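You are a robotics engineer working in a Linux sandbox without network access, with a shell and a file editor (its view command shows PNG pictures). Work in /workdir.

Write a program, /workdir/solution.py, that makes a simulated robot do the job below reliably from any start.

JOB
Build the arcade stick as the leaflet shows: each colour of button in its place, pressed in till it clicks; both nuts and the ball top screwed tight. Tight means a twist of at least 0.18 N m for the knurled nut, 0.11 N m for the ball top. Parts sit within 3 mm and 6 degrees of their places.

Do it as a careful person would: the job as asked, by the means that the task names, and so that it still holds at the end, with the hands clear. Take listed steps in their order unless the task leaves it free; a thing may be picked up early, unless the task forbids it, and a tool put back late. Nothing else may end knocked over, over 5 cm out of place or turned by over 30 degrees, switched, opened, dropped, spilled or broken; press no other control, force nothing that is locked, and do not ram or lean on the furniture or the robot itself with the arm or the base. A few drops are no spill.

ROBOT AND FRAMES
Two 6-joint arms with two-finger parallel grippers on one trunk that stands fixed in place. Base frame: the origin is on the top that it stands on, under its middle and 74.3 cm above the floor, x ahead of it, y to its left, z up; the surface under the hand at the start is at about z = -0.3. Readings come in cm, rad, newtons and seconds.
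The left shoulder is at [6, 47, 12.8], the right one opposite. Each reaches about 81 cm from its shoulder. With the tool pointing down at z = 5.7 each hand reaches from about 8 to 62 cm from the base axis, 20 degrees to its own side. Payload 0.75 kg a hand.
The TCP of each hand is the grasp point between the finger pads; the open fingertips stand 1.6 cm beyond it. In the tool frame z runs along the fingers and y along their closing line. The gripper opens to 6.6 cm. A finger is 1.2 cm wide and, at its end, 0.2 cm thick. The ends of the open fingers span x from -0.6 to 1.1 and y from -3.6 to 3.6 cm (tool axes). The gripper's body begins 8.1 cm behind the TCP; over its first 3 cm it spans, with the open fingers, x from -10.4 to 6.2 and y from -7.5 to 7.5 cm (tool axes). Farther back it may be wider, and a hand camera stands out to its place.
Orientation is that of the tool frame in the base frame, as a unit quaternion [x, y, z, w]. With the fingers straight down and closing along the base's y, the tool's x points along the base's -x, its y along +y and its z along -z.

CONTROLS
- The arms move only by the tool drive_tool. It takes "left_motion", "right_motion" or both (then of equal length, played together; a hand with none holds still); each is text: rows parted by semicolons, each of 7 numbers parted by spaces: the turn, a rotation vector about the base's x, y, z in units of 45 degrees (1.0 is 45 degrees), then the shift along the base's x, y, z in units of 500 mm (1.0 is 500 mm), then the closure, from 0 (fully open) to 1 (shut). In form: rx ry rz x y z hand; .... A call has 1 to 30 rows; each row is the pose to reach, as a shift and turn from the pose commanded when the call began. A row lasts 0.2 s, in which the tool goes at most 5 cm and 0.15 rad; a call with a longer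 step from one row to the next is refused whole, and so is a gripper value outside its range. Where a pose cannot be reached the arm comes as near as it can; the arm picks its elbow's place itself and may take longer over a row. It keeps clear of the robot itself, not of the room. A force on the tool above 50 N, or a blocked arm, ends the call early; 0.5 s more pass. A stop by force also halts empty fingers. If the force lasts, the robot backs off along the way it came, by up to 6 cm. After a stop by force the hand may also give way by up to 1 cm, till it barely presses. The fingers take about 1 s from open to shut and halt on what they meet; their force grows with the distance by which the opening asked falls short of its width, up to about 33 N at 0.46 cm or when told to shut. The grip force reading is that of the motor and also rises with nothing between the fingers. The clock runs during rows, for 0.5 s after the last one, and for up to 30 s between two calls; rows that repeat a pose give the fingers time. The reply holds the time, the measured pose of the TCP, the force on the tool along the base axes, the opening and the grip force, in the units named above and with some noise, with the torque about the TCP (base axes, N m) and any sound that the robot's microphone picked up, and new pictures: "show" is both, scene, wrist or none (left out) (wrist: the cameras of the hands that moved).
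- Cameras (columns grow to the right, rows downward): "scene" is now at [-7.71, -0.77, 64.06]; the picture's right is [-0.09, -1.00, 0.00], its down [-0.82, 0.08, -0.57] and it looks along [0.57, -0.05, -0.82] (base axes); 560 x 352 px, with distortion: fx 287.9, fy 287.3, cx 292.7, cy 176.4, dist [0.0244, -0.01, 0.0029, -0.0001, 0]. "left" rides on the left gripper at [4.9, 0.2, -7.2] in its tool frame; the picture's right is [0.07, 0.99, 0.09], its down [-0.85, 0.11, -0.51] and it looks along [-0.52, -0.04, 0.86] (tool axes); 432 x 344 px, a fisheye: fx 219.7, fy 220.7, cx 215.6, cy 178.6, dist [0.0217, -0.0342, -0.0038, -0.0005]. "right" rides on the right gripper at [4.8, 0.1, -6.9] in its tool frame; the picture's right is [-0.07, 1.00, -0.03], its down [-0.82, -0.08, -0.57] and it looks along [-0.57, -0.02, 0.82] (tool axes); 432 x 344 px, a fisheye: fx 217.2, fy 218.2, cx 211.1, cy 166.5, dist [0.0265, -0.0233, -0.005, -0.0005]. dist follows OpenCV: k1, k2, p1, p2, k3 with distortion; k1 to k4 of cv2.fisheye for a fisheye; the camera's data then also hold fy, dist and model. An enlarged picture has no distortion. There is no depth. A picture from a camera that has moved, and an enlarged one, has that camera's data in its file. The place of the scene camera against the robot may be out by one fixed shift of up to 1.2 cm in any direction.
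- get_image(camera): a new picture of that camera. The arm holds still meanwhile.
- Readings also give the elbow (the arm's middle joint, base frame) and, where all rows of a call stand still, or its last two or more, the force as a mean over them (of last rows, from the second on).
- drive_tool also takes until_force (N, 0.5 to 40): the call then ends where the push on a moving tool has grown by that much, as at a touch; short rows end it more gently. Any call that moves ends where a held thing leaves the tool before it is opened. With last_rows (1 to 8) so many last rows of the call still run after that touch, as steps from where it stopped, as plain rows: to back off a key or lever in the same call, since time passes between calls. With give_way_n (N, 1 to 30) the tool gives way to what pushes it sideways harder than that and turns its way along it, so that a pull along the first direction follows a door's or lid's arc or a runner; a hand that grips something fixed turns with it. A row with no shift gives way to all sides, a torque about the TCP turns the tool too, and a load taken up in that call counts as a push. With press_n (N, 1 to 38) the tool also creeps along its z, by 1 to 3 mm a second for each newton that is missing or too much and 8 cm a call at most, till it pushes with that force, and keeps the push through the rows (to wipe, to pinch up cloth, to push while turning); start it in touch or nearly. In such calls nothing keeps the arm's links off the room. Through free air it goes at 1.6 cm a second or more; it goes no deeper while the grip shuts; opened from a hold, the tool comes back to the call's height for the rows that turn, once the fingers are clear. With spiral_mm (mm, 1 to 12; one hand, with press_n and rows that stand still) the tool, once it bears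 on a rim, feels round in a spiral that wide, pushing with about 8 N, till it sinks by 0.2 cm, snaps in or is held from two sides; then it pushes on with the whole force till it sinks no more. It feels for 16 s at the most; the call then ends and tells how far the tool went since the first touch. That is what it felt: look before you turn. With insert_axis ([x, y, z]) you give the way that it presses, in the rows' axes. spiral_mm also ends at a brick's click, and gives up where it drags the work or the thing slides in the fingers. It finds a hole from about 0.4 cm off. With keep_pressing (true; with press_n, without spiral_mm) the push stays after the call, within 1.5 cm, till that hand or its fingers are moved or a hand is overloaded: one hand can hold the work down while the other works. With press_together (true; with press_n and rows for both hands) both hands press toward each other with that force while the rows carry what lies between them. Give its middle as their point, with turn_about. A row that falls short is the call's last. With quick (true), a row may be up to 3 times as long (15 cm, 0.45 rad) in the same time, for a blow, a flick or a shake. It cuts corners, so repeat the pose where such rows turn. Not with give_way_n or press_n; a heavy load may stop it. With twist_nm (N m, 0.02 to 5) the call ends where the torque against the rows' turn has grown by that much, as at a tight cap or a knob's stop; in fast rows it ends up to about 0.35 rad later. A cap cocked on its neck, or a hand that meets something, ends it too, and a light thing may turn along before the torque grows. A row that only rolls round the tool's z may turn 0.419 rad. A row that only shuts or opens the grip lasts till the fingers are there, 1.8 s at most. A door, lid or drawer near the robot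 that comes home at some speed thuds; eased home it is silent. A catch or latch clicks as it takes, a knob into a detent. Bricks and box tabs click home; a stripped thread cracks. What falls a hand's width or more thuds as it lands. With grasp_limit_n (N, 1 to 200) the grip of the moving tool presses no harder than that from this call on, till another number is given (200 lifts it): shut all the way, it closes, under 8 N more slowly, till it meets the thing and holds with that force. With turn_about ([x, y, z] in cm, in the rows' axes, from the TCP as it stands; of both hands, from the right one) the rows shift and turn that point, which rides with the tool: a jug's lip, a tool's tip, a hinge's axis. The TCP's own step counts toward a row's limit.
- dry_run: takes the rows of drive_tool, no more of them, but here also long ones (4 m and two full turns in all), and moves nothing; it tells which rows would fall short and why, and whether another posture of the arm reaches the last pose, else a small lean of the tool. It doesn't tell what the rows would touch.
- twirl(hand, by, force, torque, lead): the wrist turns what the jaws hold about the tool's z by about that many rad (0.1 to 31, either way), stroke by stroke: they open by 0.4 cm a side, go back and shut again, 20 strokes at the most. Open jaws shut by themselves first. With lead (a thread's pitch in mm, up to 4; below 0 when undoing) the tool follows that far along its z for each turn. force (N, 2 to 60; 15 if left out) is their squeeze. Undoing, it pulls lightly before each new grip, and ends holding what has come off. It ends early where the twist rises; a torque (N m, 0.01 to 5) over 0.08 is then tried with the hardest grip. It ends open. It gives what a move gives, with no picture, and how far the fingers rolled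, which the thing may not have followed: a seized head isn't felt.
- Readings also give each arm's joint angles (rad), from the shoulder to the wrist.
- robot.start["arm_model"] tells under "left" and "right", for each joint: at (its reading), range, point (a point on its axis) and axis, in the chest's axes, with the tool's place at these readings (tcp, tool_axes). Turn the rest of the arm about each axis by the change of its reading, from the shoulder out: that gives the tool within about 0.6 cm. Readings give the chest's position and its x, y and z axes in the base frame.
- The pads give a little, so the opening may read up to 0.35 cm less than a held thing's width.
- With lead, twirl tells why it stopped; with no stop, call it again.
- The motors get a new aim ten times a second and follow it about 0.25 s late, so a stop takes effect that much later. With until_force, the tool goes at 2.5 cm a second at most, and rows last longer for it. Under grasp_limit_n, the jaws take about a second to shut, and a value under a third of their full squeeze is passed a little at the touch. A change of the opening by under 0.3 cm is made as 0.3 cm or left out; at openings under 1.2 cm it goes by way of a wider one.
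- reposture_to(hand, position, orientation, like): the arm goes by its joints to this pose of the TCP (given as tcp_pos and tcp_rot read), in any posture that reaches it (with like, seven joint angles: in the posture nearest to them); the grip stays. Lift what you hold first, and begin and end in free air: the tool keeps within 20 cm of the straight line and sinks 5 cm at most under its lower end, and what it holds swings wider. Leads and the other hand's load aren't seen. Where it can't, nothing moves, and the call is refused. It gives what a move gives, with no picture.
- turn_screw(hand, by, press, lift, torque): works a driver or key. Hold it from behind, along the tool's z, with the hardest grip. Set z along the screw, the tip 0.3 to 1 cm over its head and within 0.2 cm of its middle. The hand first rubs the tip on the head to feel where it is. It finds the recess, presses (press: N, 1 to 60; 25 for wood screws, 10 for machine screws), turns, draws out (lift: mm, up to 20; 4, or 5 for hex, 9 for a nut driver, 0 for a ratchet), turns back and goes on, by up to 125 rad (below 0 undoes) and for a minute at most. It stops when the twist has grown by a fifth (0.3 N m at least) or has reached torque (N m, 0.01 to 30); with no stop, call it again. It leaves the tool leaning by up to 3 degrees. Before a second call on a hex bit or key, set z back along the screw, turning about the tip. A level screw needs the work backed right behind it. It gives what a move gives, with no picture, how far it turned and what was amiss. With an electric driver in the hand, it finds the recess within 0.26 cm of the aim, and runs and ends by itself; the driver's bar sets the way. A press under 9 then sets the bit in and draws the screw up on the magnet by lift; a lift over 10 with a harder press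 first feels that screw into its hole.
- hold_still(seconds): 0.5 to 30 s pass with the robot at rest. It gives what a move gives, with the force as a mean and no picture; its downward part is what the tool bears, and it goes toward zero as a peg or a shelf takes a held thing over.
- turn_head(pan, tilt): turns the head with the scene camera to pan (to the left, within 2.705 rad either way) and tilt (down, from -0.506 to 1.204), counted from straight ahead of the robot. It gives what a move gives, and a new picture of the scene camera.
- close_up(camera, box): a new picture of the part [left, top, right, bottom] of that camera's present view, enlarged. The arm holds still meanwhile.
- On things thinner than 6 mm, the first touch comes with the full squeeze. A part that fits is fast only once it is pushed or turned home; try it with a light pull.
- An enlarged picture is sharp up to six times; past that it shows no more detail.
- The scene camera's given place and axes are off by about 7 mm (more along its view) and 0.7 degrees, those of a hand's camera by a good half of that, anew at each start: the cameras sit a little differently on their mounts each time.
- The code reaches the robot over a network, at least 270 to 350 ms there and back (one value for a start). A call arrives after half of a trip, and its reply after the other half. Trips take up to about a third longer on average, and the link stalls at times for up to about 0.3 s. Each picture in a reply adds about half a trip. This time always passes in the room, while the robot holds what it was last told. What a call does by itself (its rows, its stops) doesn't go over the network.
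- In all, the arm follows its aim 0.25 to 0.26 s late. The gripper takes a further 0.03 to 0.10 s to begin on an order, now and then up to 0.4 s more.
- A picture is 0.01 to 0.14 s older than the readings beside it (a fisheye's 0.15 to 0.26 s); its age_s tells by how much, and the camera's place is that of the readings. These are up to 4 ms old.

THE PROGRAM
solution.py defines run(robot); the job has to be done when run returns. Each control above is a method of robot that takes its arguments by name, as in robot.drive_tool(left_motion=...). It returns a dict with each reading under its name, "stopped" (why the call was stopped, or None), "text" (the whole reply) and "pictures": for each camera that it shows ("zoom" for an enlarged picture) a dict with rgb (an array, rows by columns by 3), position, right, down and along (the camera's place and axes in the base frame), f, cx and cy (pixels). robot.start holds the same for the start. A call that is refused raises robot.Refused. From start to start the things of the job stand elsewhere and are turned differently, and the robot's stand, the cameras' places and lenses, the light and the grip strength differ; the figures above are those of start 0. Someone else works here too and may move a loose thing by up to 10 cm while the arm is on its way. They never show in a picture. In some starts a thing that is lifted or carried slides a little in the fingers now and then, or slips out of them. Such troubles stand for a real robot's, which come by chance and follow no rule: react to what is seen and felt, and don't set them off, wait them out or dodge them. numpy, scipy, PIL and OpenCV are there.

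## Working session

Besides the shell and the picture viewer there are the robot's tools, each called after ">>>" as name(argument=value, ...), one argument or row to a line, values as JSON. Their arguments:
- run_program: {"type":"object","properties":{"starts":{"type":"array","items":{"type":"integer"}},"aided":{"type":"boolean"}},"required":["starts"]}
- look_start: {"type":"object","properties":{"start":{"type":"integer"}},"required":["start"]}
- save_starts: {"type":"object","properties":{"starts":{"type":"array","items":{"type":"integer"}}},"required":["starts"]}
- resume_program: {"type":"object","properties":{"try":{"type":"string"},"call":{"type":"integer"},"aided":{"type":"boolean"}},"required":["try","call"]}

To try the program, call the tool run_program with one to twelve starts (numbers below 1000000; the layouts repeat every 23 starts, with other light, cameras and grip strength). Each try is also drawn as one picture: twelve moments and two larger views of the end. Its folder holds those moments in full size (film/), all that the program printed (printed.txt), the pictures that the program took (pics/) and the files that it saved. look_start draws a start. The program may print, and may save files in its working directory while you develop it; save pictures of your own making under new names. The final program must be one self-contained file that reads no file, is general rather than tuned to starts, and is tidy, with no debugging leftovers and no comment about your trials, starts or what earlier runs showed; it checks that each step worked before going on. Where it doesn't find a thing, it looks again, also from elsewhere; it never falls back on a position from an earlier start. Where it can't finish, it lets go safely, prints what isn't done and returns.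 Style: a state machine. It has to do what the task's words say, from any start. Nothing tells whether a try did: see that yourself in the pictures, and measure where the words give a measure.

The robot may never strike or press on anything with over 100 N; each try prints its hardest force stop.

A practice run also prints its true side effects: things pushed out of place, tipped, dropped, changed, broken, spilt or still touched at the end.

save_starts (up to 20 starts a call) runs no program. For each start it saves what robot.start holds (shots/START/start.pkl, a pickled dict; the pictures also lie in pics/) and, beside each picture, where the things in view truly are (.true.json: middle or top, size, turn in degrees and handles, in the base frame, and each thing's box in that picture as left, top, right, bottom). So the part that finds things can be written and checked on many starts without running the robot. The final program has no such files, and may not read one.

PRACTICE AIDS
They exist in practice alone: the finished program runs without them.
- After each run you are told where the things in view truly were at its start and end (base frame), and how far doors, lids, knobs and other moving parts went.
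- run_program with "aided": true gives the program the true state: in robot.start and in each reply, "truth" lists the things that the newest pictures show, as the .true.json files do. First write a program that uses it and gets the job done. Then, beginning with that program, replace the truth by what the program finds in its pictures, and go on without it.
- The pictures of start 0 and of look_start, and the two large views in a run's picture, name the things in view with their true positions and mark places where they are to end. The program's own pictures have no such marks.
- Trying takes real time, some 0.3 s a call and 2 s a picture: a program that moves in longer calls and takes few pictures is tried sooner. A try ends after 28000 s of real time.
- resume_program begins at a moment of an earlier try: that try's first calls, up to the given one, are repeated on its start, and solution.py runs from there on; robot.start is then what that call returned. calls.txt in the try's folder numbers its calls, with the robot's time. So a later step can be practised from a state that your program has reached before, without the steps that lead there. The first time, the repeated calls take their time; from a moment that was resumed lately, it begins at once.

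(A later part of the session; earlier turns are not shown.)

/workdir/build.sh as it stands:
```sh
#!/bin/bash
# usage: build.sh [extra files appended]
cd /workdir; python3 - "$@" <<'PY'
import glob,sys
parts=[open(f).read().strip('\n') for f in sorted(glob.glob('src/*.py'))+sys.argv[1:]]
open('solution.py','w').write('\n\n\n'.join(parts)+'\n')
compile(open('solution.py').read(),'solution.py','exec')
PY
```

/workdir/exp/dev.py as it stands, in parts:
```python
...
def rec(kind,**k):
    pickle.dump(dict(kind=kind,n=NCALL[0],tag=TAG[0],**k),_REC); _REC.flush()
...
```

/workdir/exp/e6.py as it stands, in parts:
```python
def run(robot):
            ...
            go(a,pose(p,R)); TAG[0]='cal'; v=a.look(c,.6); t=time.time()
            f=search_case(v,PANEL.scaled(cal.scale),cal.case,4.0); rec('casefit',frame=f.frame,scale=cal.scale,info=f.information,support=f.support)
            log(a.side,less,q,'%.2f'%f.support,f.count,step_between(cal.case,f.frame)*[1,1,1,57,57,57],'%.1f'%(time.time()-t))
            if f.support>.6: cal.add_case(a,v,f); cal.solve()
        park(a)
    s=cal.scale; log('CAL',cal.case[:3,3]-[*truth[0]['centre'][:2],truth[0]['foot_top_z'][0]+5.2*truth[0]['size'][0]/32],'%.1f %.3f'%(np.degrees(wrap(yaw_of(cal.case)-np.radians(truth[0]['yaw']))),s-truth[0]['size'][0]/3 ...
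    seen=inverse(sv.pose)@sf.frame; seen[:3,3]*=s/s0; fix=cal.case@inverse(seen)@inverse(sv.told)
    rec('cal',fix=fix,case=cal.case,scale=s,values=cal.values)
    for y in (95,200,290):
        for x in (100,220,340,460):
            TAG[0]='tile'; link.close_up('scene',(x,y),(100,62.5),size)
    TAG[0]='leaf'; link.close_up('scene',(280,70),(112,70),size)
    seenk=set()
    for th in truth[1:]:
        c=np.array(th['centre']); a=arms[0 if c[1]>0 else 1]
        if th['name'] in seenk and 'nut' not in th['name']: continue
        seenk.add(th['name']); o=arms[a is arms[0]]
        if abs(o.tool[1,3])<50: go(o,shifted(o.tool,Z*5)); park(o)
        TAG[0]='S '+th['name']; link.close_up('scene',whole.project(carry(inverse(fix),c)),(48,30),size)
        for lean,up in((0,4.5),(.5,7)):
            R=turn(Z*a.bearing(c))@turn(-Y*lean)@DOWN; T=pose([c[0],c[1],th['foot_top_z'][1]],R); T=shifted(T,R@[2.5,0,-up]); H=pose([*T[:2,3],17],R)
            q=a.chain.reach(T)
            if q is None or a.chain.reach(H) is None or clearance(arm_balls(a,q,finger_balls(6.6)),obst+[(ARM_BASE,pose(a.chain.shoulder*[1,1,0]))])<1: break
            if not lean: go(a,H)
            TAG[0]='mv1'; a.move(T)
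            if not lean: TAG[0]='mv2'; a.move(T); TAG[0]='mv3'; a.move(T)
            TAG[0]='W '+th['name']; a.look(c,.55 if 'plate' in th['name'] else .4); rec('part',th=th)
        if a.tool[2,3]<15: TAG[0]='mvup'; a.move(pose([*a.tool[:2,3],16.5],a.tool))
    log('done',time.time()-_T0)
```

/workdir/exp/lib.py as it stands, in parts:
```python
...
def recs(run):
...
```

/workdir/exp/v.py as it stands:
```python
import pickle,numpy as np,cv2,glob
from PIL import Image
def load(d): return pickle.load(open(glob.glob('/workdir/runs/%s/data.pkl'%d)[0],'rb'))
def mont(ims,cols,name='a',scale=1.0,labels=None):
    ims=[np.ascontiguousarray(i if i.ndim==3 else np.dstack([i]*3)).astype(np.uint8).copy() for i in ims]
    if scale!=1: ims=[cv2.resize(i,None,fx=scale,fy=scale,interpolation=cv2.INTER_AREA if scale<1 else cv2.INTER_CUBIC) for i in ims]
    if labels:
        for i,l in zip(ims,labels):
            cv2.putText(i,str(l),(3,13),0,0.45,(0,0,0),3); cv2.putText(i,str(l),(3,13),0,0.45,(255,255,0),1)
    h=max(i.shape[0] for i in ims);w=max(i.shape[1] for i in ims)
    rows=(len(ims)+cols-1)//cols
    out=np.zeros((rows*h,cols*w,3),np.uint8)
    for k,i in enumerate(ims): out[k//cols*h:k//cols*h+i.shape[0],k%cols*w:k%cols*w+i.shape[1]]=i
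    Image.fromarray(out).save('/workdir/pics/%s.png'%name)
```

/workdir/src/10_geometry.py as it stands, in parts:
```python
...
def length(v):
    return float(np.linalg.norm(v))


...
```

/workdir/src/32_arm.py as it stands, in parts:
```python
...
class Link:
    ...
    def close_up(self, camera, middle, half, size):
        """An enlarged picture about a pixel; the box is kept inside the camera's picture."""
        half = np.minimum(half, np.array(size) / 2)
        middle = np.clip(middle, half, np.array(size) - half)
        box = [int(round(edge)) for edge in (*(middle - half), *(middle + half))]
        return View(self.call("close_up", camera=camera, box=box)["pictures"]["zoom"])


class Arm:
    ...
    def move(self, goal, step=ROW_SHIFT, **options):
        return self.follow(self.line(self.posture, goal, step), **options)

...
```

View /workdir/pics/a.png

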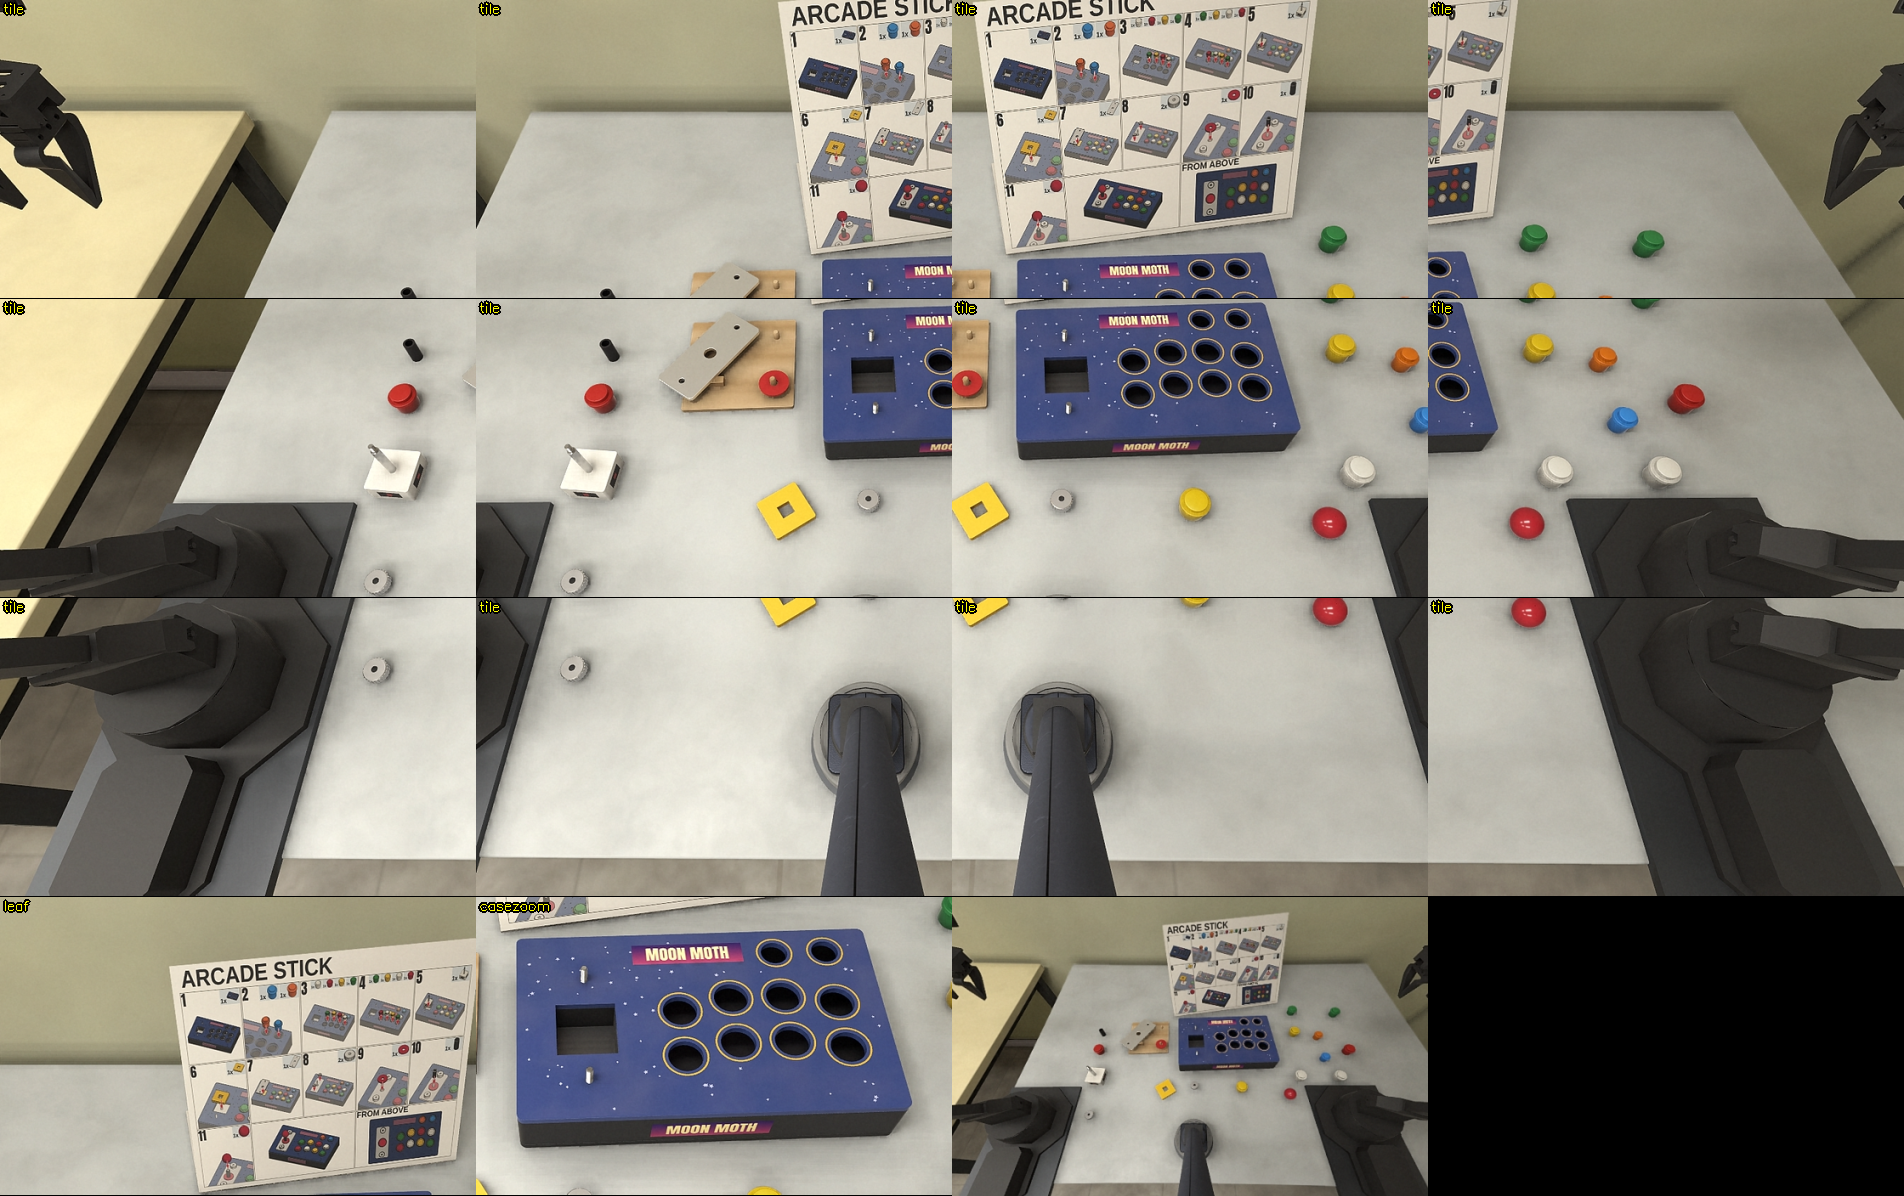

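```bash
cd /workdir && python3 - <<'EOF'
s=open('exp/e6.py').read()
s=s.replace("""    for y in (95,200,290):
        for x in (100,220,340,460):
            TAG[0]='tile'; link.close_up('scene',(x,y),(100,62.5),size)
""","""    truth=list(truth)
    for y in (95,190,285):
        for x in (120,280,440):
            TAG[0]='tile'; link.close_up('scene',(x,y),(100,62.5),size)
            for th in link.readings['truth']:
                if not any(t['name']==th['name'] and length(np.subtract(t['centre'],th['centre']))<1 for t in truth): truth.append(th)
    rec('truth',things=truth)
""")
s=s.replace("""        if th['name'] in seenk and 'nut' not in th['name']: continue
""","""        if not any(k in th['name'] for k in('unit','gate','plate','washer','sleeve','nut','ball','button')): continue
""")
s=s.replace("""        for lean,up in((0,4.5),(.5,7)):""","""        for lean,up in((0,4.5),(.5,7))[:1+(np.random.rand()<.35)]:""")
s=s.replace("""            if not lean: TAG[0]='mv2'; a.move(T); TAG[0]='mv3'; a.move(T)
""","")
s=s.replace("link.close_up('scene',(280,70),(112,70),size)","link.close_up('scene',(280,70),(160,100),size)")
open('exp/e7.py','w').write(s)
EOF
./build.sh exp/dev.py exp/e7.py
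```

```text
(no output)
```

>>> run_program(
  starts=[0,1,2,3,4,5,6,7,8,10],
  aided=true,
)

```text
start 0: the program ran to its end; ended at 177 s after 105 calls; force stops 0; side effects: none; picture: runs/011_start0/film.png
truly, at the start (base frame, cm): arcade stick case middle [33.0, -11.4, 3.3], turned 178.0 degrees; joystick unit middle [25.7, 34.2, 4.0], turned -159.0 degrees; square gate middle [17.8, 10.7, 0.1], turned -98.0 degrees; mounting plate middle [35.2, 20.1, 1.6], turned -62.0 degrees; dust washer middle [35.7, 10.5, 1.3], turned -62.0 degrees; shaft sleeve middle [48.9, 27.8, 1.2], turned 97.0 degrees; knurled nut middle [14.0, 33.0, 0.4], turned 166.0 degrees; knurled nut middle [21.7, 26.2, 0.4], turned 93.0 degrees; ball top middle [34.1, 33.2, 1.4], turned -11.0 degrees; large arcade button middle [20.7, -33.4, 1.2], turned -169.0 degrees; large arcade button middle [50.8, -51.8, 1.2], turned -83.0 degrees; large arcade button middle [56.9, -35.6, 1.2], turned -115.0 degrees; large arcade button middle [25.0, -45.9, 1.2], turned 73.0 degrees; large arcade button middle [48.3, -27.9, 1.2], turned -122.0 degrees; large arcade button middle [36.5, -55.3, 1.2], turned 50.0 degrees; large arcade button middle [40.8, -44.9, 1.2], turned -11.0 degrees
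truly, at the end (base frame, cm): arcade stick case middle [33.0, -11.4, 3.3], turned 178.0 degrees; joystick unit middle [25.7, 34.2, 4.0], turned -159.0 degrees; square gate middle [17.8, 10.7, 0.1], turned -98.0 degrees; mounting plate middle [35.2, 20.1, 1.6], turned -62.0 degrees; dust washer middle [35.7, 10.5, 1.3], turned -62.0 degrees; shaft sleeve middle [48.9, 27.8, 1.2], turned 97.0 degrees; knurled nut middle [14.0, 33.0, 0.4], turned 166.0 degrees; knurled nut middle [21.7, 26.2, 0.4], turned 93.0 degrees; ball top middle [34.1, 33.2, 1.4], turned -11.0 degrees; large arcade button middle [20.7, -33.4, 1.2], turned -169.0 degrees; large arcade button middle [50.8, -51.8, 1.2], turned -83.0 degrees; large arcade button middle [56.9, -35.6, 1.2], turned -115.0 degrees; large arcade button middle [25.0, -45.9, 1.2], turned 73.0 degrees; large arcade button middle [48.3, -27.9, 1.2], turned -122.0 degrees; large arcade button middle [36.5, -55.3, 1.2], turned 50.0 degrees; large arcade button middle [40.8, -44.9, 1.2], turned -11.0 degrees

start 1: the program ran to its end; ended at 185 s after 109 calls; force stops 0; side effects: none; picture: runs/011_start1/film.png
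truly, at the start (base frame, cm): arcade stick case middle [31.3, -13.5, 3.0], turned -98.0 degrees; joystick unit middle [13.2, 3.6, 3.7], turned -176.0 degrees; square gate middle [22.9, 10.3, -0.3], turned 6.0 degrees; mounting plate middle [36.3, 18.1, 1.3], turned -85.0 degrees; dust washer middle [31.0, 9.6, 0.9], turned -98.0 degrees; shaft sleeve middle [13.5, 9.2, 0.9], turned 171.0 degrees; knurled nut middle [19.5, 31.9, 0.0], turned -145.0 degrees; knurled nut middle [29.7, 27.2, 0.0], turned 168.0 degrees; ball top middle [25.3, -54.4, 1.0], turned 136.0 degrees; large arcade button middle [14.0, -23.3, 0.9], turned -19.0 degrees; large arcade button middle [24.6, -36.4, 0.9], turned -28.0 degrees; large arcade button middle [45.2, -43.0, 0.9], turned -130.0 degrees; large arcade button middle [13.3, -36.6, 0.9], turned 176.0 degrees; large arcade button middle [43.5, -29.3, 0.9], turned 13.0 degrees; large arcade button middle [20.9, -46.6, 0.9], turned 137.0 degrees; large arcade button middle [34.8, -49.5, 0.9], turned -76.0 degrees
truly, at the end (base frame, cm): arcade stick case middle [31.3, -13.5, 3.0], turned -98.0 degrees; joystick unit middle [13.2, 3.6, 3.7], turned -176.0 degrees; square gate middle [22.9, 10.3, -0.3], turned 6.0 degrees; mounting plate middle [36.3, 18.1, 1.3], turned -85.0 degrees; dust washer middle [31.0, 9.6, 0.9], turned -98.0 degrees; shaft sleeve middle [13.5, 9.2, 0.9], turned 171.0 degrees; knurled nut middle [19.5, 31.9, 0.0], turned -145.0 degrees; knurled nut middle [29.7, 27.2, 0.0], turned 168.0 degrees; ball top middle [25.3, -54.4, 1.0], turned 136.0 degrees; large arcade button middle [14.0, -23.3, 0.9], turned -19.0 degrees; large arcade button middle [24.6, -36.4, 0.9], turned -28.0 degrees; large arcade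 button middle [45.2, -43.0, 0.9], turned -130.0 degrees; large arcade button middle [13.3, -36.6, 0.9], turned 176.0 degrees; large arcade button middle [43.5, -29.3, 0.9], turned 13.0 degrees; large arcade button middle [20.9, -46.6, 0.9], turned 137.0 degrees; large arcade button middle [34.8, -49.5, 0.9], turned -76.0 degrees

start 2: the program ran to its end; ended at 201 s after 115 calls; force stops 0; side effects: none; picture: runs/011_start2/film.png
truly, at the start (base frame, cm): arcade stick case middle [37.7, 5.8, 3.2], turned -94.0 degrees; joystick unit middle [24.0, 35.3, 3.9], turned -94.0 degrees; square gate middle [26.2, 43.5, 0.2], turned -117.0 degrees; mounting plate middle [48.2, 38.0, 1.6], turned -87.0 degrees; dust washer middle [44.6, 29.6, 1.3], turned -87.0 degrees; shaft sleeve middle [57.1, 44.0, 1.3], turned -51.0 degrees; knurled nut middle [51.8, 57.7, 0.5], turned 177.0 degrees; knurled nut middle [34.1, 39.3, 0.5], turned 120.0 degrees; ball top middle [20.8, 25.1, 1.4], turned -38.0 degrees; large arcade button middle [39.4, -24.2, 1.2], turned -84.0 degrees; large arcade button middle [13.7, 2.0, 1.2], turned 5.0 degrees; large arcade button middle [33.1, -34.5, 1.2], turned -164.0 degrees; large arcade button middle [31.8, -23.3, 1.2], turned 30.0 degrees; large arcade button middle [33.8, -16.4, 1.2], turned -23.0 degrees; large arcade button middle [19.5, 10.8, 1.2], turned 80.0 degrees; large arcade button middle [58.4, -26.4, 1.2], turned -3.0 degrees
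truly, at the end (base frame, cm): arcade stick case middle [37.7, 5.8, 3.2], turned -94.0 degrees; joystick unit middle [24.0, 35.3, 3.9], turned -94.0 degrees; square gate middle [26.2, 43.5, 0.2], turned -117.0 degrees; mounting plate middle [48.2, 38.0, 1.6], turned -87.0 degrees; dust washer middle [44.6, 29.6, 1.3], turned -87.0 degrees; shaft sleeve middle [57.1, 44.0, 1.3], turned -51.0 degrees; knurled nut middle [51.8, 57.7, 0.5], turned 177.0 degrees; knurled nut middle [34.1, 39.3, 0.5], turned 120.0 degrees; ball top middle [28.7, 28.5, 1.4], turned -37.0 degrees; large arcade button middle [39.4, -24.2, 1.2], turned -84.0 degrees; large arcade button middle [13.7, 2.0, 1.2], turned 5.0 degrees; large arcade button middle [33.1, -34.5, 1.2], turned -164.0 degrees; large arcade button middle [31.8, -23.3, 1.2], turned 30.0 degrees; large arcade button middle [33.8, -16.4, 1.2], turned -23.0 degrees; large arcade button middle [19.5, 10.8, 1.2], turned 80.0 degrees; large arcade button middle [58.4, -26.4, 1.2], turned -3.0 degrees

start 3: the program ran to its end; ended at 198 s after 115 calls; force stops 0; side effects: none; picture: runs/011_start3/film.png
truly, at the start (base frame, cm): arcade stick case middle [40.0, 5.9, 3.2], turned -83.0 degrees; joystick unit middle [25.3, 5.3, 3.8], turned -1.0 degrees; square gate middle [16.8, 1.1, 0.0], turned -145.0 degrees; mounting plate middle [37.2, 41.9, 1.5], turned -73.0 degrees; dust washer middle [33.4, 32.8, 1.2], turned 111.0 degrees; shaft sleeve middle [24.6, 31.7, 1.2], turned 56.0 degrees; knurled nut middle [34.4, 53.4, 0.3], turned -112.0 degrees; knurled nut middle [53.0, 41.8, 0.3], turned 101.0 degrees; ball top middle [52.9, -19.3, 1.3], turned 149.0 degrees; large arcade button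 middle [24.5, -23.2, 1.1], turned 161.0 degrees; large arcade button middle [24.1, 24.0, 1.1], turned 177.0 degrees; large arcade button middle [37.9, -26.1, 1.1], turned 128.0 degrees; large arcade button middle [36.2, -17.8, 1.1], turned 55.0 degrees; large arcade button middle [28.2, -13.2, 1.1], turned -116.0 degrees; large arcade button middle [59.1, -19.3, 1.1], turned 161.0 degrees; large arcade button middle [9.1, -18.2, 1.1], turned 118.0 degrees
truly, at the end (base frame, cm): arcade stick case middle [40.0, 5.9, 3.2], turned -83.0 degrees; joystick unit middle [25.3, 5.3, 3.8], turned -1.0 degrees; square gate middle [16.8, 1.1, 0.0], turned -145.0 degrees; mounting plate middle [37.2, 41.9, 1.5], turned -73.0 degrees; dust washer middle [33.4, 32.8, 1.2], turned 111.0 degrees; shaft sleeve middle [24.6, 31.7, 1.2], turned 56.0 degrees; knurled nut middle [34.4, 53.4, 0.3], turned -112.0 degrees; knurled nut middle [53.0, 41.8, 0.3], turned 101.0 degrees; ball top middle [52.9, -19.3, 1.3], turned 149.0 degrees; large arcade button middle [24.5, -23.2, 1.1], turned 161.0 degrees; large arcade button middle [24.1, 24.0, 1.1], turned 177.0 degrees; large arcade button middle [37.9, -26.1, 1.1], turned 128.0 degrees; large arcade button middle [36.2, -17.8, 1.1], turned 55.0 degrees; large arcade button middle [26.0, -7.4, 1.1], turned -116.0 degrees; large arcade button middle [59.1, -19.3, 1.1], turned 161.0 degrees; large arcade button middle [9.1, -18.2, 1.1], turned 118.0 degrees

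start 4: the program ran to its end; ended at 201 s after 115 calls; force stops 0; side effects: none; picture: runs/011_start4/film.png
truly, at the start (base frame, cm): arcade stick case middle [26.3, 2.5, 3.1], turned 0.0 degrees; joystick unit middle [1.5, 9.4, 3.7], turned 64.0 degrees; square gate middle [39.6, 35.6, 0.2], turned 92.0 degrees; mounting plate middle [30.5, 28.6, 1.6], turned 85.0 degrees; dust washer middle [25.1, 22.1, 1.3], turned -114.0 degrees; shaft sleeve middle [16.7, 15.2, 1.3], turned 54.0 degrees; knurled nut middle [7.7, 23.2, 0.5], turned -78.0 degrees; knurled nut middle [44.6, 18.9, 0.5], turned 15.0 degrees; ball top middle [29.5, 39.6, 1.4], turned -138.0 degrees; large arcade button middle [46.6, -48.6, 1.2], turned -141.0 degrees; large arcade button middle [2.4, -22.8, 1.2], turned -162.0 degrees; large arcade button middle [41.1, -19.8, 1.2], turned 85.0 degrees; large arcade button middle [24.2, -48.2, 1.2], turned 144.0 degrees; large arcade button middle [14.1, -22.9, 1.2], turned -117.0 degrees; large arcade button middle [20.4, -22.4, 1.2], turned -137.0 degrees; large arcade button middle [29.5, -22.3, 1.2], turned -102.0 degrees
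truly, at the end (base frame, cm): arcade stick case middle [26.3, 2.5, 3.1], turned 0.0 degrees; joystick unit middle [1.5, 9.4, 3.7], turned 64.0 degrees; square gate middle [39.6, 35.6, 0.2], turned 92.0 degrees; mounting plate middle [30.5, 28.6, 1.6], turned 85.0 degrees; dust washer middle [25.1, 22.1, 1.3], turned -114.0 degrees; shaft sleeve middle [16.7, 15.2, 1.3], turned 54.0 degrees; knurled nut middle [7.7, 23.2, 0.5], turned -78.0 degrees; knurled nut middle [44.6, 18.9, 0.5], turned 15.0 degrees; ball top middle [29.5, 39.6, 1.4], turned -138.0 degrees; large arcade button middle [46.6, -48.6, 1.2], turned -141.0 degrees; large arcade button middle [2.4, -22.8, 1.2], turned -162.0 degrees; large arcade button middle [41.1, -19.8, 1.2], turned 85.0 degrees; large arcade button middle [24.2, -48.2, 1.2], turned 144.0 degrees; large arcade button middle [14.1, -22.9, 1.2], turned -117.0 degrees; large arcade button middle [20.4, -22.4, 1.2], turned -137.0 degrees; large arcade button middle [29.5, -22.3, 1.2], turned -102.0 degrees

start 5: the program ran to its end; ended at 177 s after 101 calls; force stops 0; side effects: none; picture: runs/011_start5/film.png
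truly, at the start (base frame, cm): arcade stick case middle [35.7, -10.7, 3.0], turned -84.0 degrees; joystick unit middle [19.1, -10.8, 3.7], turned -17.0 degrees; square gate middle [21.1, 13.1, 0.0], turned 145.0 degrees; mounting plate middle [40.5, 22.8, 1.4], turned -81.0 degrees; dust washer middle [37.9, 14.2, 1.1], turned -81.0 degrees; shaft sleeve middle [47.0, 9.3, 1.1], turned 176.0 degrees; knurled nut middle [26.8, 25.4, 0.3], turned 109.0 degrees; knurled nut middle [29.5, 20.0, 0.3], turned -17.0 degrees; ball top middle [12.6, 10.8, 1.2], turned 36.0 degrees; large arcade button middle [29.9, -33.9, 1.1], turned 9.0 degrees; large arcade button middle [46.5, -46.7, 1.1], turned -155.0 degrees; large arcade button middle [49.0, -34.2, 1.1], turned 47.0 degrees; large arcade button middle [57.1, -47.6, 1.1], turned 60.0 degrees; large arcade button middle [50.0, -17.2, 1.1], turned 83.0 degrees; large arcade button middle [49.1, -1.0, 1.1], turned -172.0 degrees; large arcade button middle [22.5, -42.6, 1.1], turned 68.0 degrees
truly, at the end (base frame, cm): arcade stick case middle [35.7, -10.7, 3.0], turned -84.0 degrees; joystick unit middle [19.1, -10.8, 3.7], turned -17.0 degrees; square gate middle [21.1, 13.1, 0.0], turned 145.0 degrees; mounting plate middle [40.5, 22.8, 1.4], turned -81.0 degrees; dust washer middle [37.9, 14.2, 1.1], turned -81.0 degrees; shaft sleeve middle [47.0, 9.3, 1.1], turned 176.0 degrees; knurled nut middle [26.8, 25.4, 0.3], turned 109.0 degrees; knurled nut middle [29.5, 20.0, 0.3], turned -17.0 degrees; ball top middle [12.6, 10.8, 1.2], turned 36.0 degrees; large arcade button middle [29.9, -33.9, 1.1], turned 9.0 degrees; large arcade button middle [46.5, -46.7, 1.1], turned -155.0 degrees; large arcade button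 middle [49.0, -34.2, 1.1], turned 47.0 degrees; large arcade button middle [57.1, -47.6, 1.1], turned 60.0 degrees; large arcade button middle [50.0, -17.2, 1.1], turned 83.0 degrees; large arcade button middle [49.1, -1.0, 1.1], turned -172.0 degrees; large arcade button middle [22.5, -42.6, 1.1], turned 68.0 degrees

start 6: the program ran to its end; ended at 195 s after 115 calls; force stops 0; side effects: none; picture: runs/011_start6/film.png
truly, at the start (base frame, cm): arcade stick case middle [30.5, -1.2, 2.9], turned -85.0 degrees; joystick unit middle [7.8, 29.6, 3.5], turned 154.0 degrees; square gate middle [18.1, 25.7, -0.2], turned 9.0 degrees; mounting plate middle [34.7, 28.8, 1.3], turned -103.0 degrees; dust washer middle [30.9, 20.9, 1.0], turned 110.0 degrees; shaft sleeve middle [11.2, 15.5, 0.9], turned -84.0 degrees; knurled nut middle [15.9, 37.9, 0.1], turned -149.0 degrees; knurled nut middle [5.1, 16.0, 0.1], turned 65.0 degrees; ball top middle [19.5, -33.7, 1.0], turned -126.0 degrees; large arcade button middle [45.2, -25.2, 0.9], turned -119.0 degrees; large arcade button middle [12.1, -15.5, 0.9], turned -65.0 degrees; large arcade button middle [30.4, -37.9, 0.9], turned -75.0 degrees; large arcade button middle [32.1, -25.8, 0.9], turned -58.0 degrees; large arcade button middle [16.2, -24.4, 0.9], turned 26.0 degrees; large arcade button middle [46.7, -14.6, 0.9], turned 133.0 degrees; large arcade button middle [39.6, -45.2, 0.9], turned 164.0 degrees
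truly, at the end (base frame, cm): arcade stick case middle [30.5, -1.2, 2.9], turned -85.0 degrees; joystick unit middle [7.8, 29.6, 3.5], turned 154.0 degrees; square gate middle [18.1, 25.7, -0.2], turned 9.0 degrees; mounting plate middle [34.7, 28.8, 1.3], turned -103.0 degrees; dust washer middle [30.9, 20.9, 1.0], turned 110.0 degrees; shaft sleeve middle [11.2, 15.5, 0.9], turned -84.0 degrees; knurled nut middle [15.9, 37.9, 0.1], turned -149.0 degrees; knurled nut middle [5.1, 16.0, 0.1], turned 65.0 degrees; ball top middle [19.5, -33.7, 1.0], turned -126.0 degrees; large arcade button middle [45.2, -25.2, 0.9], turned -119.0 degrees; large arcade button middle [12.1, -15.5, 0.9], turned -65.0 degrees; large arcade button middle [30.4, -37.9, 0.9], turned -75.0 degrees; large arcade button middle [32.1, -25.8, 0.9], turned -58.0 degrees; large arcade button middle [16.2, -24.4, 0.9], turned 26.0 degrees; large arcade button middle [46.7, -14.6, 0.9], turned 133.0 degrees; large arcade button middle [39.6, -45.2, 0.9], turned 164.0 degrees

start 7: the program ran to its end; ended at 188 s after 105 calls; force stops 0; side effects: none; picture: runs/011_start7/film.png
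truly, at the start (base frame, cm): arcade stick case middle [33.0, -10.7, 3.3], turned -100.0 degrees; joystick unit middle [18.3, 21.7, 4.0], turned -156.0 degrees; square gate middle [44.1, 38.1, -0.1], turned 36.0 degrees; mounting plate middle [43.5, 23.1, 1.5], turned 67.0 degrees; dust washer middle [35.7, 16.4, 1.2], turned 52.0 degrees; shaft sleeve middle [27.4, 17.1, 1.1], turned -87.0 degrees; knurled nut middle [16.6, 0.8, 0.3], turned 5.0 degrees; knurled nut middle [7.7, 34.7, 0.3], turned 143.0 degrees; ball top middle [48.7, -5.1, 1.3], turned -49.0 degrees; large arcade button middle [16.0, -56.6, 1.1], turned -171.0 degrees; large arcade button middle [20.1, -35.6, 1.1], turned -14.0 degrees; large arcade button middle [28.6, -46.2, 1.1], turned 56.0 degrees; large arcade button middle [13.7, -28.5, 1.1], turned -86.0 degrees; large arcade button middle [37.5, -46.9, 1.1], turned -84.0 degrees; large arcade button middle [11.8, -8.9, 1.1], turned 60.0 degrees; large arcade button middle [8.9, 7.6, 1.1], turned 82.0 degrees
truly, at the end (base frame, cm): arcade stick case middle [33.0, -10.7, 3.3], turned -100.0 degrees; joystick unit middle [18.3, 21.7, 4.0], turned -156.0 degrees; square gate middle [44.1, 38.1, -0.1], turned 36.0 degrees; mounting plate middle [43.5, 23.1, 1.5], turned 67.0 degrees; dust washer middle [35.7, 16.4, 1.2], turned 52.0 degrees; shaft sleeve middle [27.4, 17.1, 1.1], turned -87.0 degrees; knurled nut middle [16.6, 0.8, 0.3], turned 5.0 degrees; knurled nut middle [7.7, 34.7, 0.3], turned 143.0 degrees; ball top middle [48.7, -5.1, 1.3], turned -49.0 degrees; large arcade button middle [16.0, -56.6, 1.1], turned -171.0 degrees; large arcade button middle [20.1, -35.6, 1.1], turned -14.0 degrees; large arcade button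 middle [28.6, -46.2, 1.1], turned 56.0 degrees; large arcade button middle [13.7, -28.5, 1.1], turned -86.0 degrees; large arcade button middle [37.5, -46.9, 1.1], turned -84.0 degrees; large arcade button middle [11.8, -8.9, 1.1], turned 60.0 degrees; large arcade button middle [8.9, 7.6, 1.1], turned 82.0 degrees

start 8: the program ran to its end; ended at 172 s after 101 calls; force stops 0; side effects: none; picture: runs/011_start8/film.png
truly, at the start (base frame, cm): arcade stick case middle [39.0, -6.8, 2.8], turned -95.0 degrees; joystick unit middle [17.4, 17.4, 3.5], turned -179.0 degrees; square gate middle [8.9, 24.1, -0.4], turned 51.0 degrees; mounting plate middle [39.4, 25.4, 1.1], turned -63.0 degrees; dust washer middle [39.6, 15.9, 0.8], turned -63.0 degrees; shaft sleeve middle [26.4, 37.4, 0.7], turned -157.0 degrees; knurled nut middle [26.0, 18.7, -0.1], turned 114.0 degrees; knurled nut middle [48.5, 36.3, -0.1], turned 80.0 degrees; ball top middle [23.8, 42.5, 0.9], turned -43.0 degrees; large arcade button middle [26.4, -35.9, 0.7], turned -98.0 degrees; large arcade button middle [45.6, -37.0, 0.7], turned -10.0 degrees; large arcade button middle [54.1, -44.4, 0.7], turned 128.0 degrees; large arcade button middle [35.1, -32.5, 0.7], turned -126.0 degrees; large arcade button middle [11.7, -0.9, 0.7], turned 86.0 degrees; large arcade button middle [23.9, -5.3, 0.7], turned -124.0 degrees; large arcade button middle [63.0, -29.2, 0.7], turned 177.0 degrees
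truly, at the end (base frame, cm): arcade stick case middle [39.0, -6.8, 2.8], turned -95.0 degrees; joystick unit middle [17.4, 17.4, 3.5], turned -179.0 degrees; square gate middle [8.9, 24.1, -0.4], turned 51.0 degrees; mounting plate middle [39.4, 25.4, 1.1], turned -63.0 degrees; dust washer middle [39.6, 15.9, 0.8], turned -63.0 degrees; shaft sleeve middle [26.4, 37.4, 0.7], turned -157.0 degrees; knurled nut middle [26.0, 18.7, -0.1], turned 114.0 degrees; knurled nut middle [48.5, 36.3, -0.1], turned 80.0 degrees; ball top middle [23.8, 42.5, 0.9], turned -43.0 degrees; large arcade button middle [45.6, -37.0, 0.7], turned -10.0 degrees; large arcade button middle [54.1, -44.4, 0.7], turned 128.0 degrees; large arcade button middle [35.1, -32.5, 0.7], turned -126.0 degrees; large arcade button middle [11.7, -0.9, 0.7], turned 86.0 degrees; large arcade button middle [23.9, -5.3, 0.7], turned -124.0 degrees; large arcade button middle [63.0, -29.2, 0.7], turned 177.0 degrees; large arcade button middle [14.3, -30.3, 0.7], turned 2.0 degrees

start 10: the program ran to its end; ended at 220 s after 125 calls; force stops 0; side effects: none; picture: runs/011_start10/film.png
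truly, at the start (base frame, cm): arcade stick case middle [40.0, -9.1, 3.4], turned -85.0 degrees; joystick unit middle [19.1, -2.3, 4.1], turned -85.0 degrees; square gate middle [8.8, 28.7, 0.1], turned -97.0 degrees; mounting plate middle [44.1, 24.5, 1.6], turned -85.0 degrees; dust washer middle [40.0, 15.2, 1.3], turned -87.0 degrees; shaft sleeve middle [24.1, -0.5, 1.2], turned 77.0 degrees; knurled nut middle [30.9, 23.2, 0.4], turned 44.0 degrees; knurled nut middle [42.2, 33.4, 0.4], turned 25.0 degrees; ball top middle [37.6, -35.3, 1.4], turned -35.0 degrees; large arcade button middle [10.4, -24.8, 1.2], turned -127.0 degrees; large arcade button middle [47.8, 33.5, 1.2], turned 96.0 degrees; large arcade button middle [33.4, -48.8, 1.2], turned -93.0 degrees; large arcade button middle [44.3, -32.2, 1.2], turned 142.0 degrees; large arcade button middle [22.3, -17.2, 1.2], turned 113.0 degrees; large arcade button middle [26.3, -55.4, 1.2], turned -92.0 degrees; large arcade button middle [17.9, -26.3, 1.2], turned -64.0 degrees
truly, at the end (base frame, cm): arcade stick case middle [40.0, -9.1, 3.4], turned -85.0 degrees; joystick unit middle [18.4, -1.9, 4.1], turned -85.0 degrees; square gate middle [8.8, 28.7, 0.1], turned -97.0 degrees; mounting plate middle [44.1, 24.5, 1.6], turned -85.0 degrees; dust washer middle [40.0, 15.2, 1.3], turned -87.0 degrees; shaft sleeve middle [24.1, -0.5, 1.2], turned 77.0 degrees; knurled nut middle [30.9, 23.2, 0.4], turned 44.0 degrees; knurled nut middle [42.2, 33.4, 0.4], turned 25.0 degrees; ball top middle [37.6, -35.3, 1.4], turned -35.0 degrees; large arcade button middle [10.4, -24.8, 1.2], turned -127.0 degrees; large arcade button middle [47.8, 33.5, 1.2], turned 96.0 degrees; large arcade button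 middle [33.4, -48.8, 1.2], turned -93.0 degrees; large arcade button middle [44.3, -32.2, 1.2], turned 142.0 degrees; large arcade button middle [22.3, -17.2, 1.2], turned 113.0 degrees; large arcade button middle [17.9, -26.3, 1.2], turned -64.0 degrees; large arcade button middle [2.6, -33.2, 1.2], turned 91.0 degrees
```

```bash
cd /workdir && for d in runs/011_*; do echo -n "$d "; grep -E "CAL" $d/log.txt | cut -c12-100 | tr '\n' ' '; grep -E "scene fit" $d/log.txt | awk '{printf "sf %.2f ", $5}'; grep -E "fingers" $d/log.txt | awk '{printf "f %.2f ", $4}'; grep -E " (left|right) [0-9]+ \[" $d/log.txt | sed -E 's/.*\] ([01]\.[0-9]+) .*/\1/' | tr '\n' ' '; grep -c "no pose" $d/log.txt; done; grep -h ">>" runs/011_*/log.txt | cut -c1-200 | head
cd exp && python3 - <<'EOF'
from lib import *
ims=[];names={}
for k in (0,1,2,3,4,5,6,7,8,10):
    R=recs('011_start%d'%k)
    ims.append(np.array(Image.open(R[0]['dir']+'/pics/003_scene.png'))[...,:3])
    th=[r for r in R if r['kind']=='truth'][0]['things']; s=th[0]['size'][0]/32; z=th[0]['foot_top_z'][0]
    for t in th: names.setdefault(t['name'],[]).append([*(np.array(t['size'])/s),(t['foot_top_z'][0]-z)/s,(t['foot_top_z'][1]-z)/s])
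    print(k,len(th),end='; ')
print()
for n,v in names.items(): print(n,len(v),np.mean(v,0).round(2))
mont(ims,3,'a',1)
EOF
```

```text
runs/011_start0  CAL [-0.   -0.36  0.02] -0.5 0.000 0.39924600797860205 sf 0.97 f 0.99 f 1.00 0.89 0.99 0.90 0.96 0.88 0.92 1.00 0.99 0.99 1.00 1.00 0.94 0
runs/011_start1  CAL [-0.   -0.23  0.07] 0.3 -0.002 0.8324509628836723 sf 0.99 f 1.00 f 0.94 0.94 0.85 1.00 0.99 0.90 0.70 0.91 0.99 0.99 0.99 0.98 0.89 0
runs/011_start10  CAL [0.06 0.16 0.23] 0.9 -0.001 0.6029155930344614 sf 0.99 f 0.97 f 1.00 0.99 0.90 0.99 1.00 0.96 0.86 0.86 0.99 0.92 0.95 0.87 0.94 0
runs/011_start2  CAL [0.05 0.23 0.2 ] 0.6 -0.004 0.6091849081244394 sf 1.00 f 0.94 f 0.97 0.89 0.90 0.96 1.00 0.92 0.87 0.87 1.00 0.96 0.88 0.93 0.86 0
runs/011_start3  CAL [-0.22 -0.24  0.22] -0.7 -0.001 0.7482394762324425 sf 1.00 f 1.00 f 0.96 0.87 0.86 0.98 0.98 0.90 0.66 0.87 0.99 0.91 0.91 0.91 0.91 0
runs/011_start4  CAL [ 0.62 -0.16  0.07] -0.9 -0.004 0.5176457028214012 sf 0.96 f 0.97 f 0.94 0.95 0.99 0.99 0.97 0.96 0.85 0.93 0.91 0.91 0.96 0.92 0.92 0
runs/011_start5  CAL [ 0.16 -0.01  0.01] 0.2 -0.002 0.4768296013353017 sf 0.99 f 1.00 f 1.00 0.91 0.88 0.99 0.99 0.89 0.77 0.86 0.97 0.95 0.95 0.93 0.92 0
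runs/011_start6  CAL [ 0.24  0.02 -0.08] -0.4 0.001 0.7168933779673768 sf 1.00 f 0.99 f 0.95 1.00 0.98 1.00 0.99 1.00 0.90 0.89 0.99 0.99 0.96 0.92 0.90 0
runs/011_start7  CAL [-0.51  0.11  0.25] 0.6 -0.002 1.376661863795168 sf 1.00 f 0.99 f 1.00 0.91 0.89 1.00 1.00 0.93 0.76 0.89 1.00 0.98 0.93 0.97 0.86 0
runs/011_start8  CAL [-0.13  0.18  0.08] 0.8 0.001 0.4890937452742685 sf 1.00 f 0.99 f 1.00 0.96 0.86 0.96 0.99 0.95 0.87 0.88 0.90 0.94 0.96 0.92 0.95 0Traceback (most recent call last):
  File "<stdin>", line 5, in <module>
    fp = builtins.open(filename, "rb")
FileNotFoundError: [Errno 2] No such file or directory: '/workdir/runs/011_start0/pics/003_scene.png'
```

View /workdir/pics/a.png

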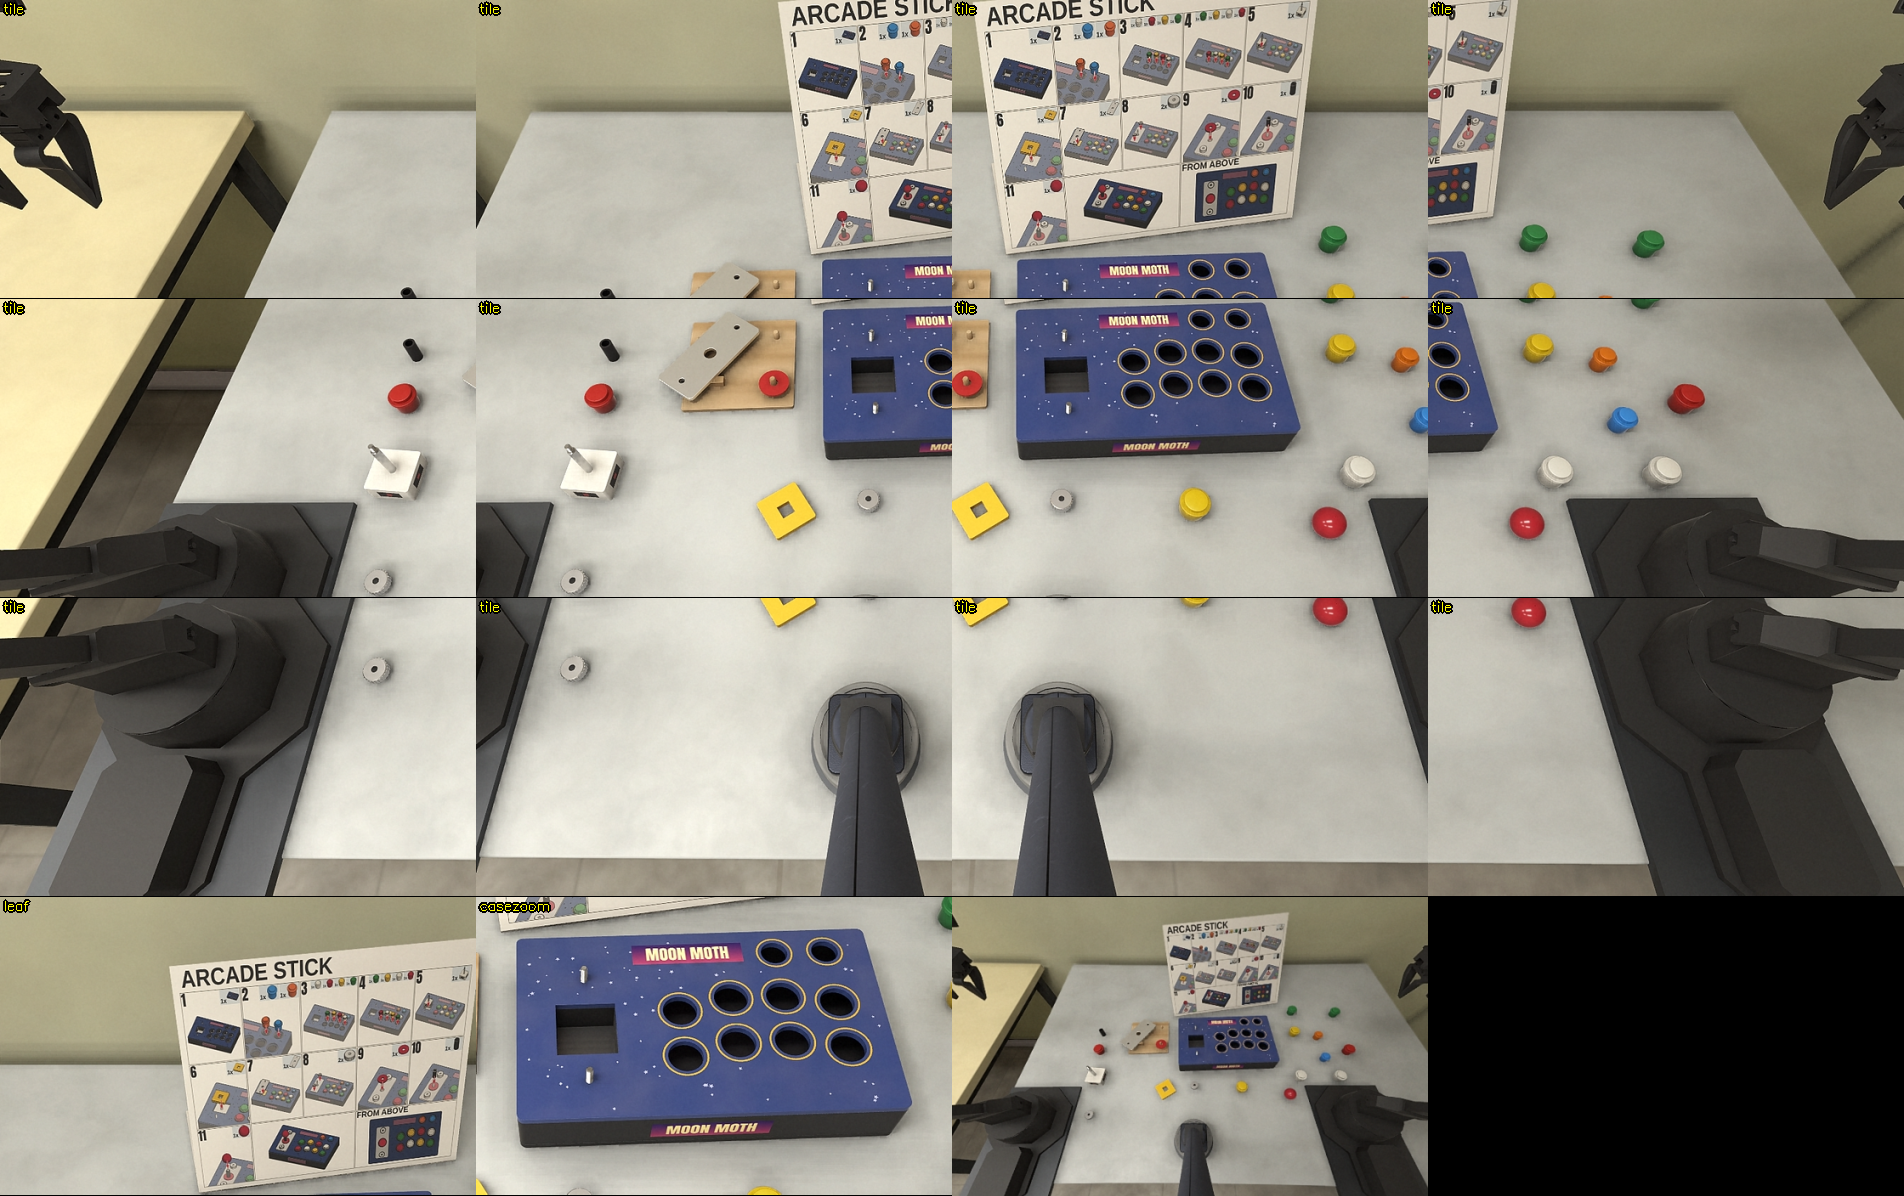

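```bash
cd /workdir && cat >> exp/lib.py <<'EOF'
import os
if os.path.exists('/workdir/pics/a.png') and not os.environ.get('KEEP'): os.remove('/workdir/pics/a.png')
def scene_pics(d): return [np.array(Image.open(f).convert('RGB')) for f in sorted(glob.glob(d+'/pics/*_scene.png'))]
EOF
cd exp && python3 - <<'EOF'
from lib import *
ims=[];names={}
for k in (0,1,2,3,4,5,6,7,8,10):
    R=recs('011_start%d'%k)
    ims.append(scene_pics(R[0]['dir'])[1])
    th=[r for r in R if r['kind']=='truth'][0]['things']; s=th[0]['size'][0]/32; z=th[0]['foot_top_z'][0]
    for t in th: names.setdefault(t['name'],[]).append([*(np.array(t['size'])/s),(t['foot_top_z'][0]-z)/s,(t['foot_top_z'][1]-z)/s])
    print(k,len(th),end='; ')
print()
for n,v in names.items(): print(n,len(v),np.mean(v,0).round(2))
mont(ims,3,'a',1,[0,1,2,3,4,5,6,7,8,10])
EOF
```

```text
0 16; 1 16; 2 16; 3 16; 4 16; 5 16; 6 16; 7 16; 8 16; 10 16; 
arcade stick case 10 [32. 19.  7.  0.  7.]
joystick unit 10 [5.08 5.08 8.3  0.   8.29]
square gate 10 [5.01 5.01 0.8  0.   0.79]
mounting plate 10 [ 5.82 13.42  0.49  1.61  2.1 ]
dust washer 10 [3.81 3.63 0.29 1.4  1.69]
shaft sleeve 10 [1.51 1.41 2.99 0.   3.  ]
knurled nut 20 [2.5  2.39 1.41 0.   1.4 ]
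ball top 10 [3.45 3.28 3.26 0.   3.27]
large arcade button 70 [3.41 3.41 2.99 0.   2.98]
```

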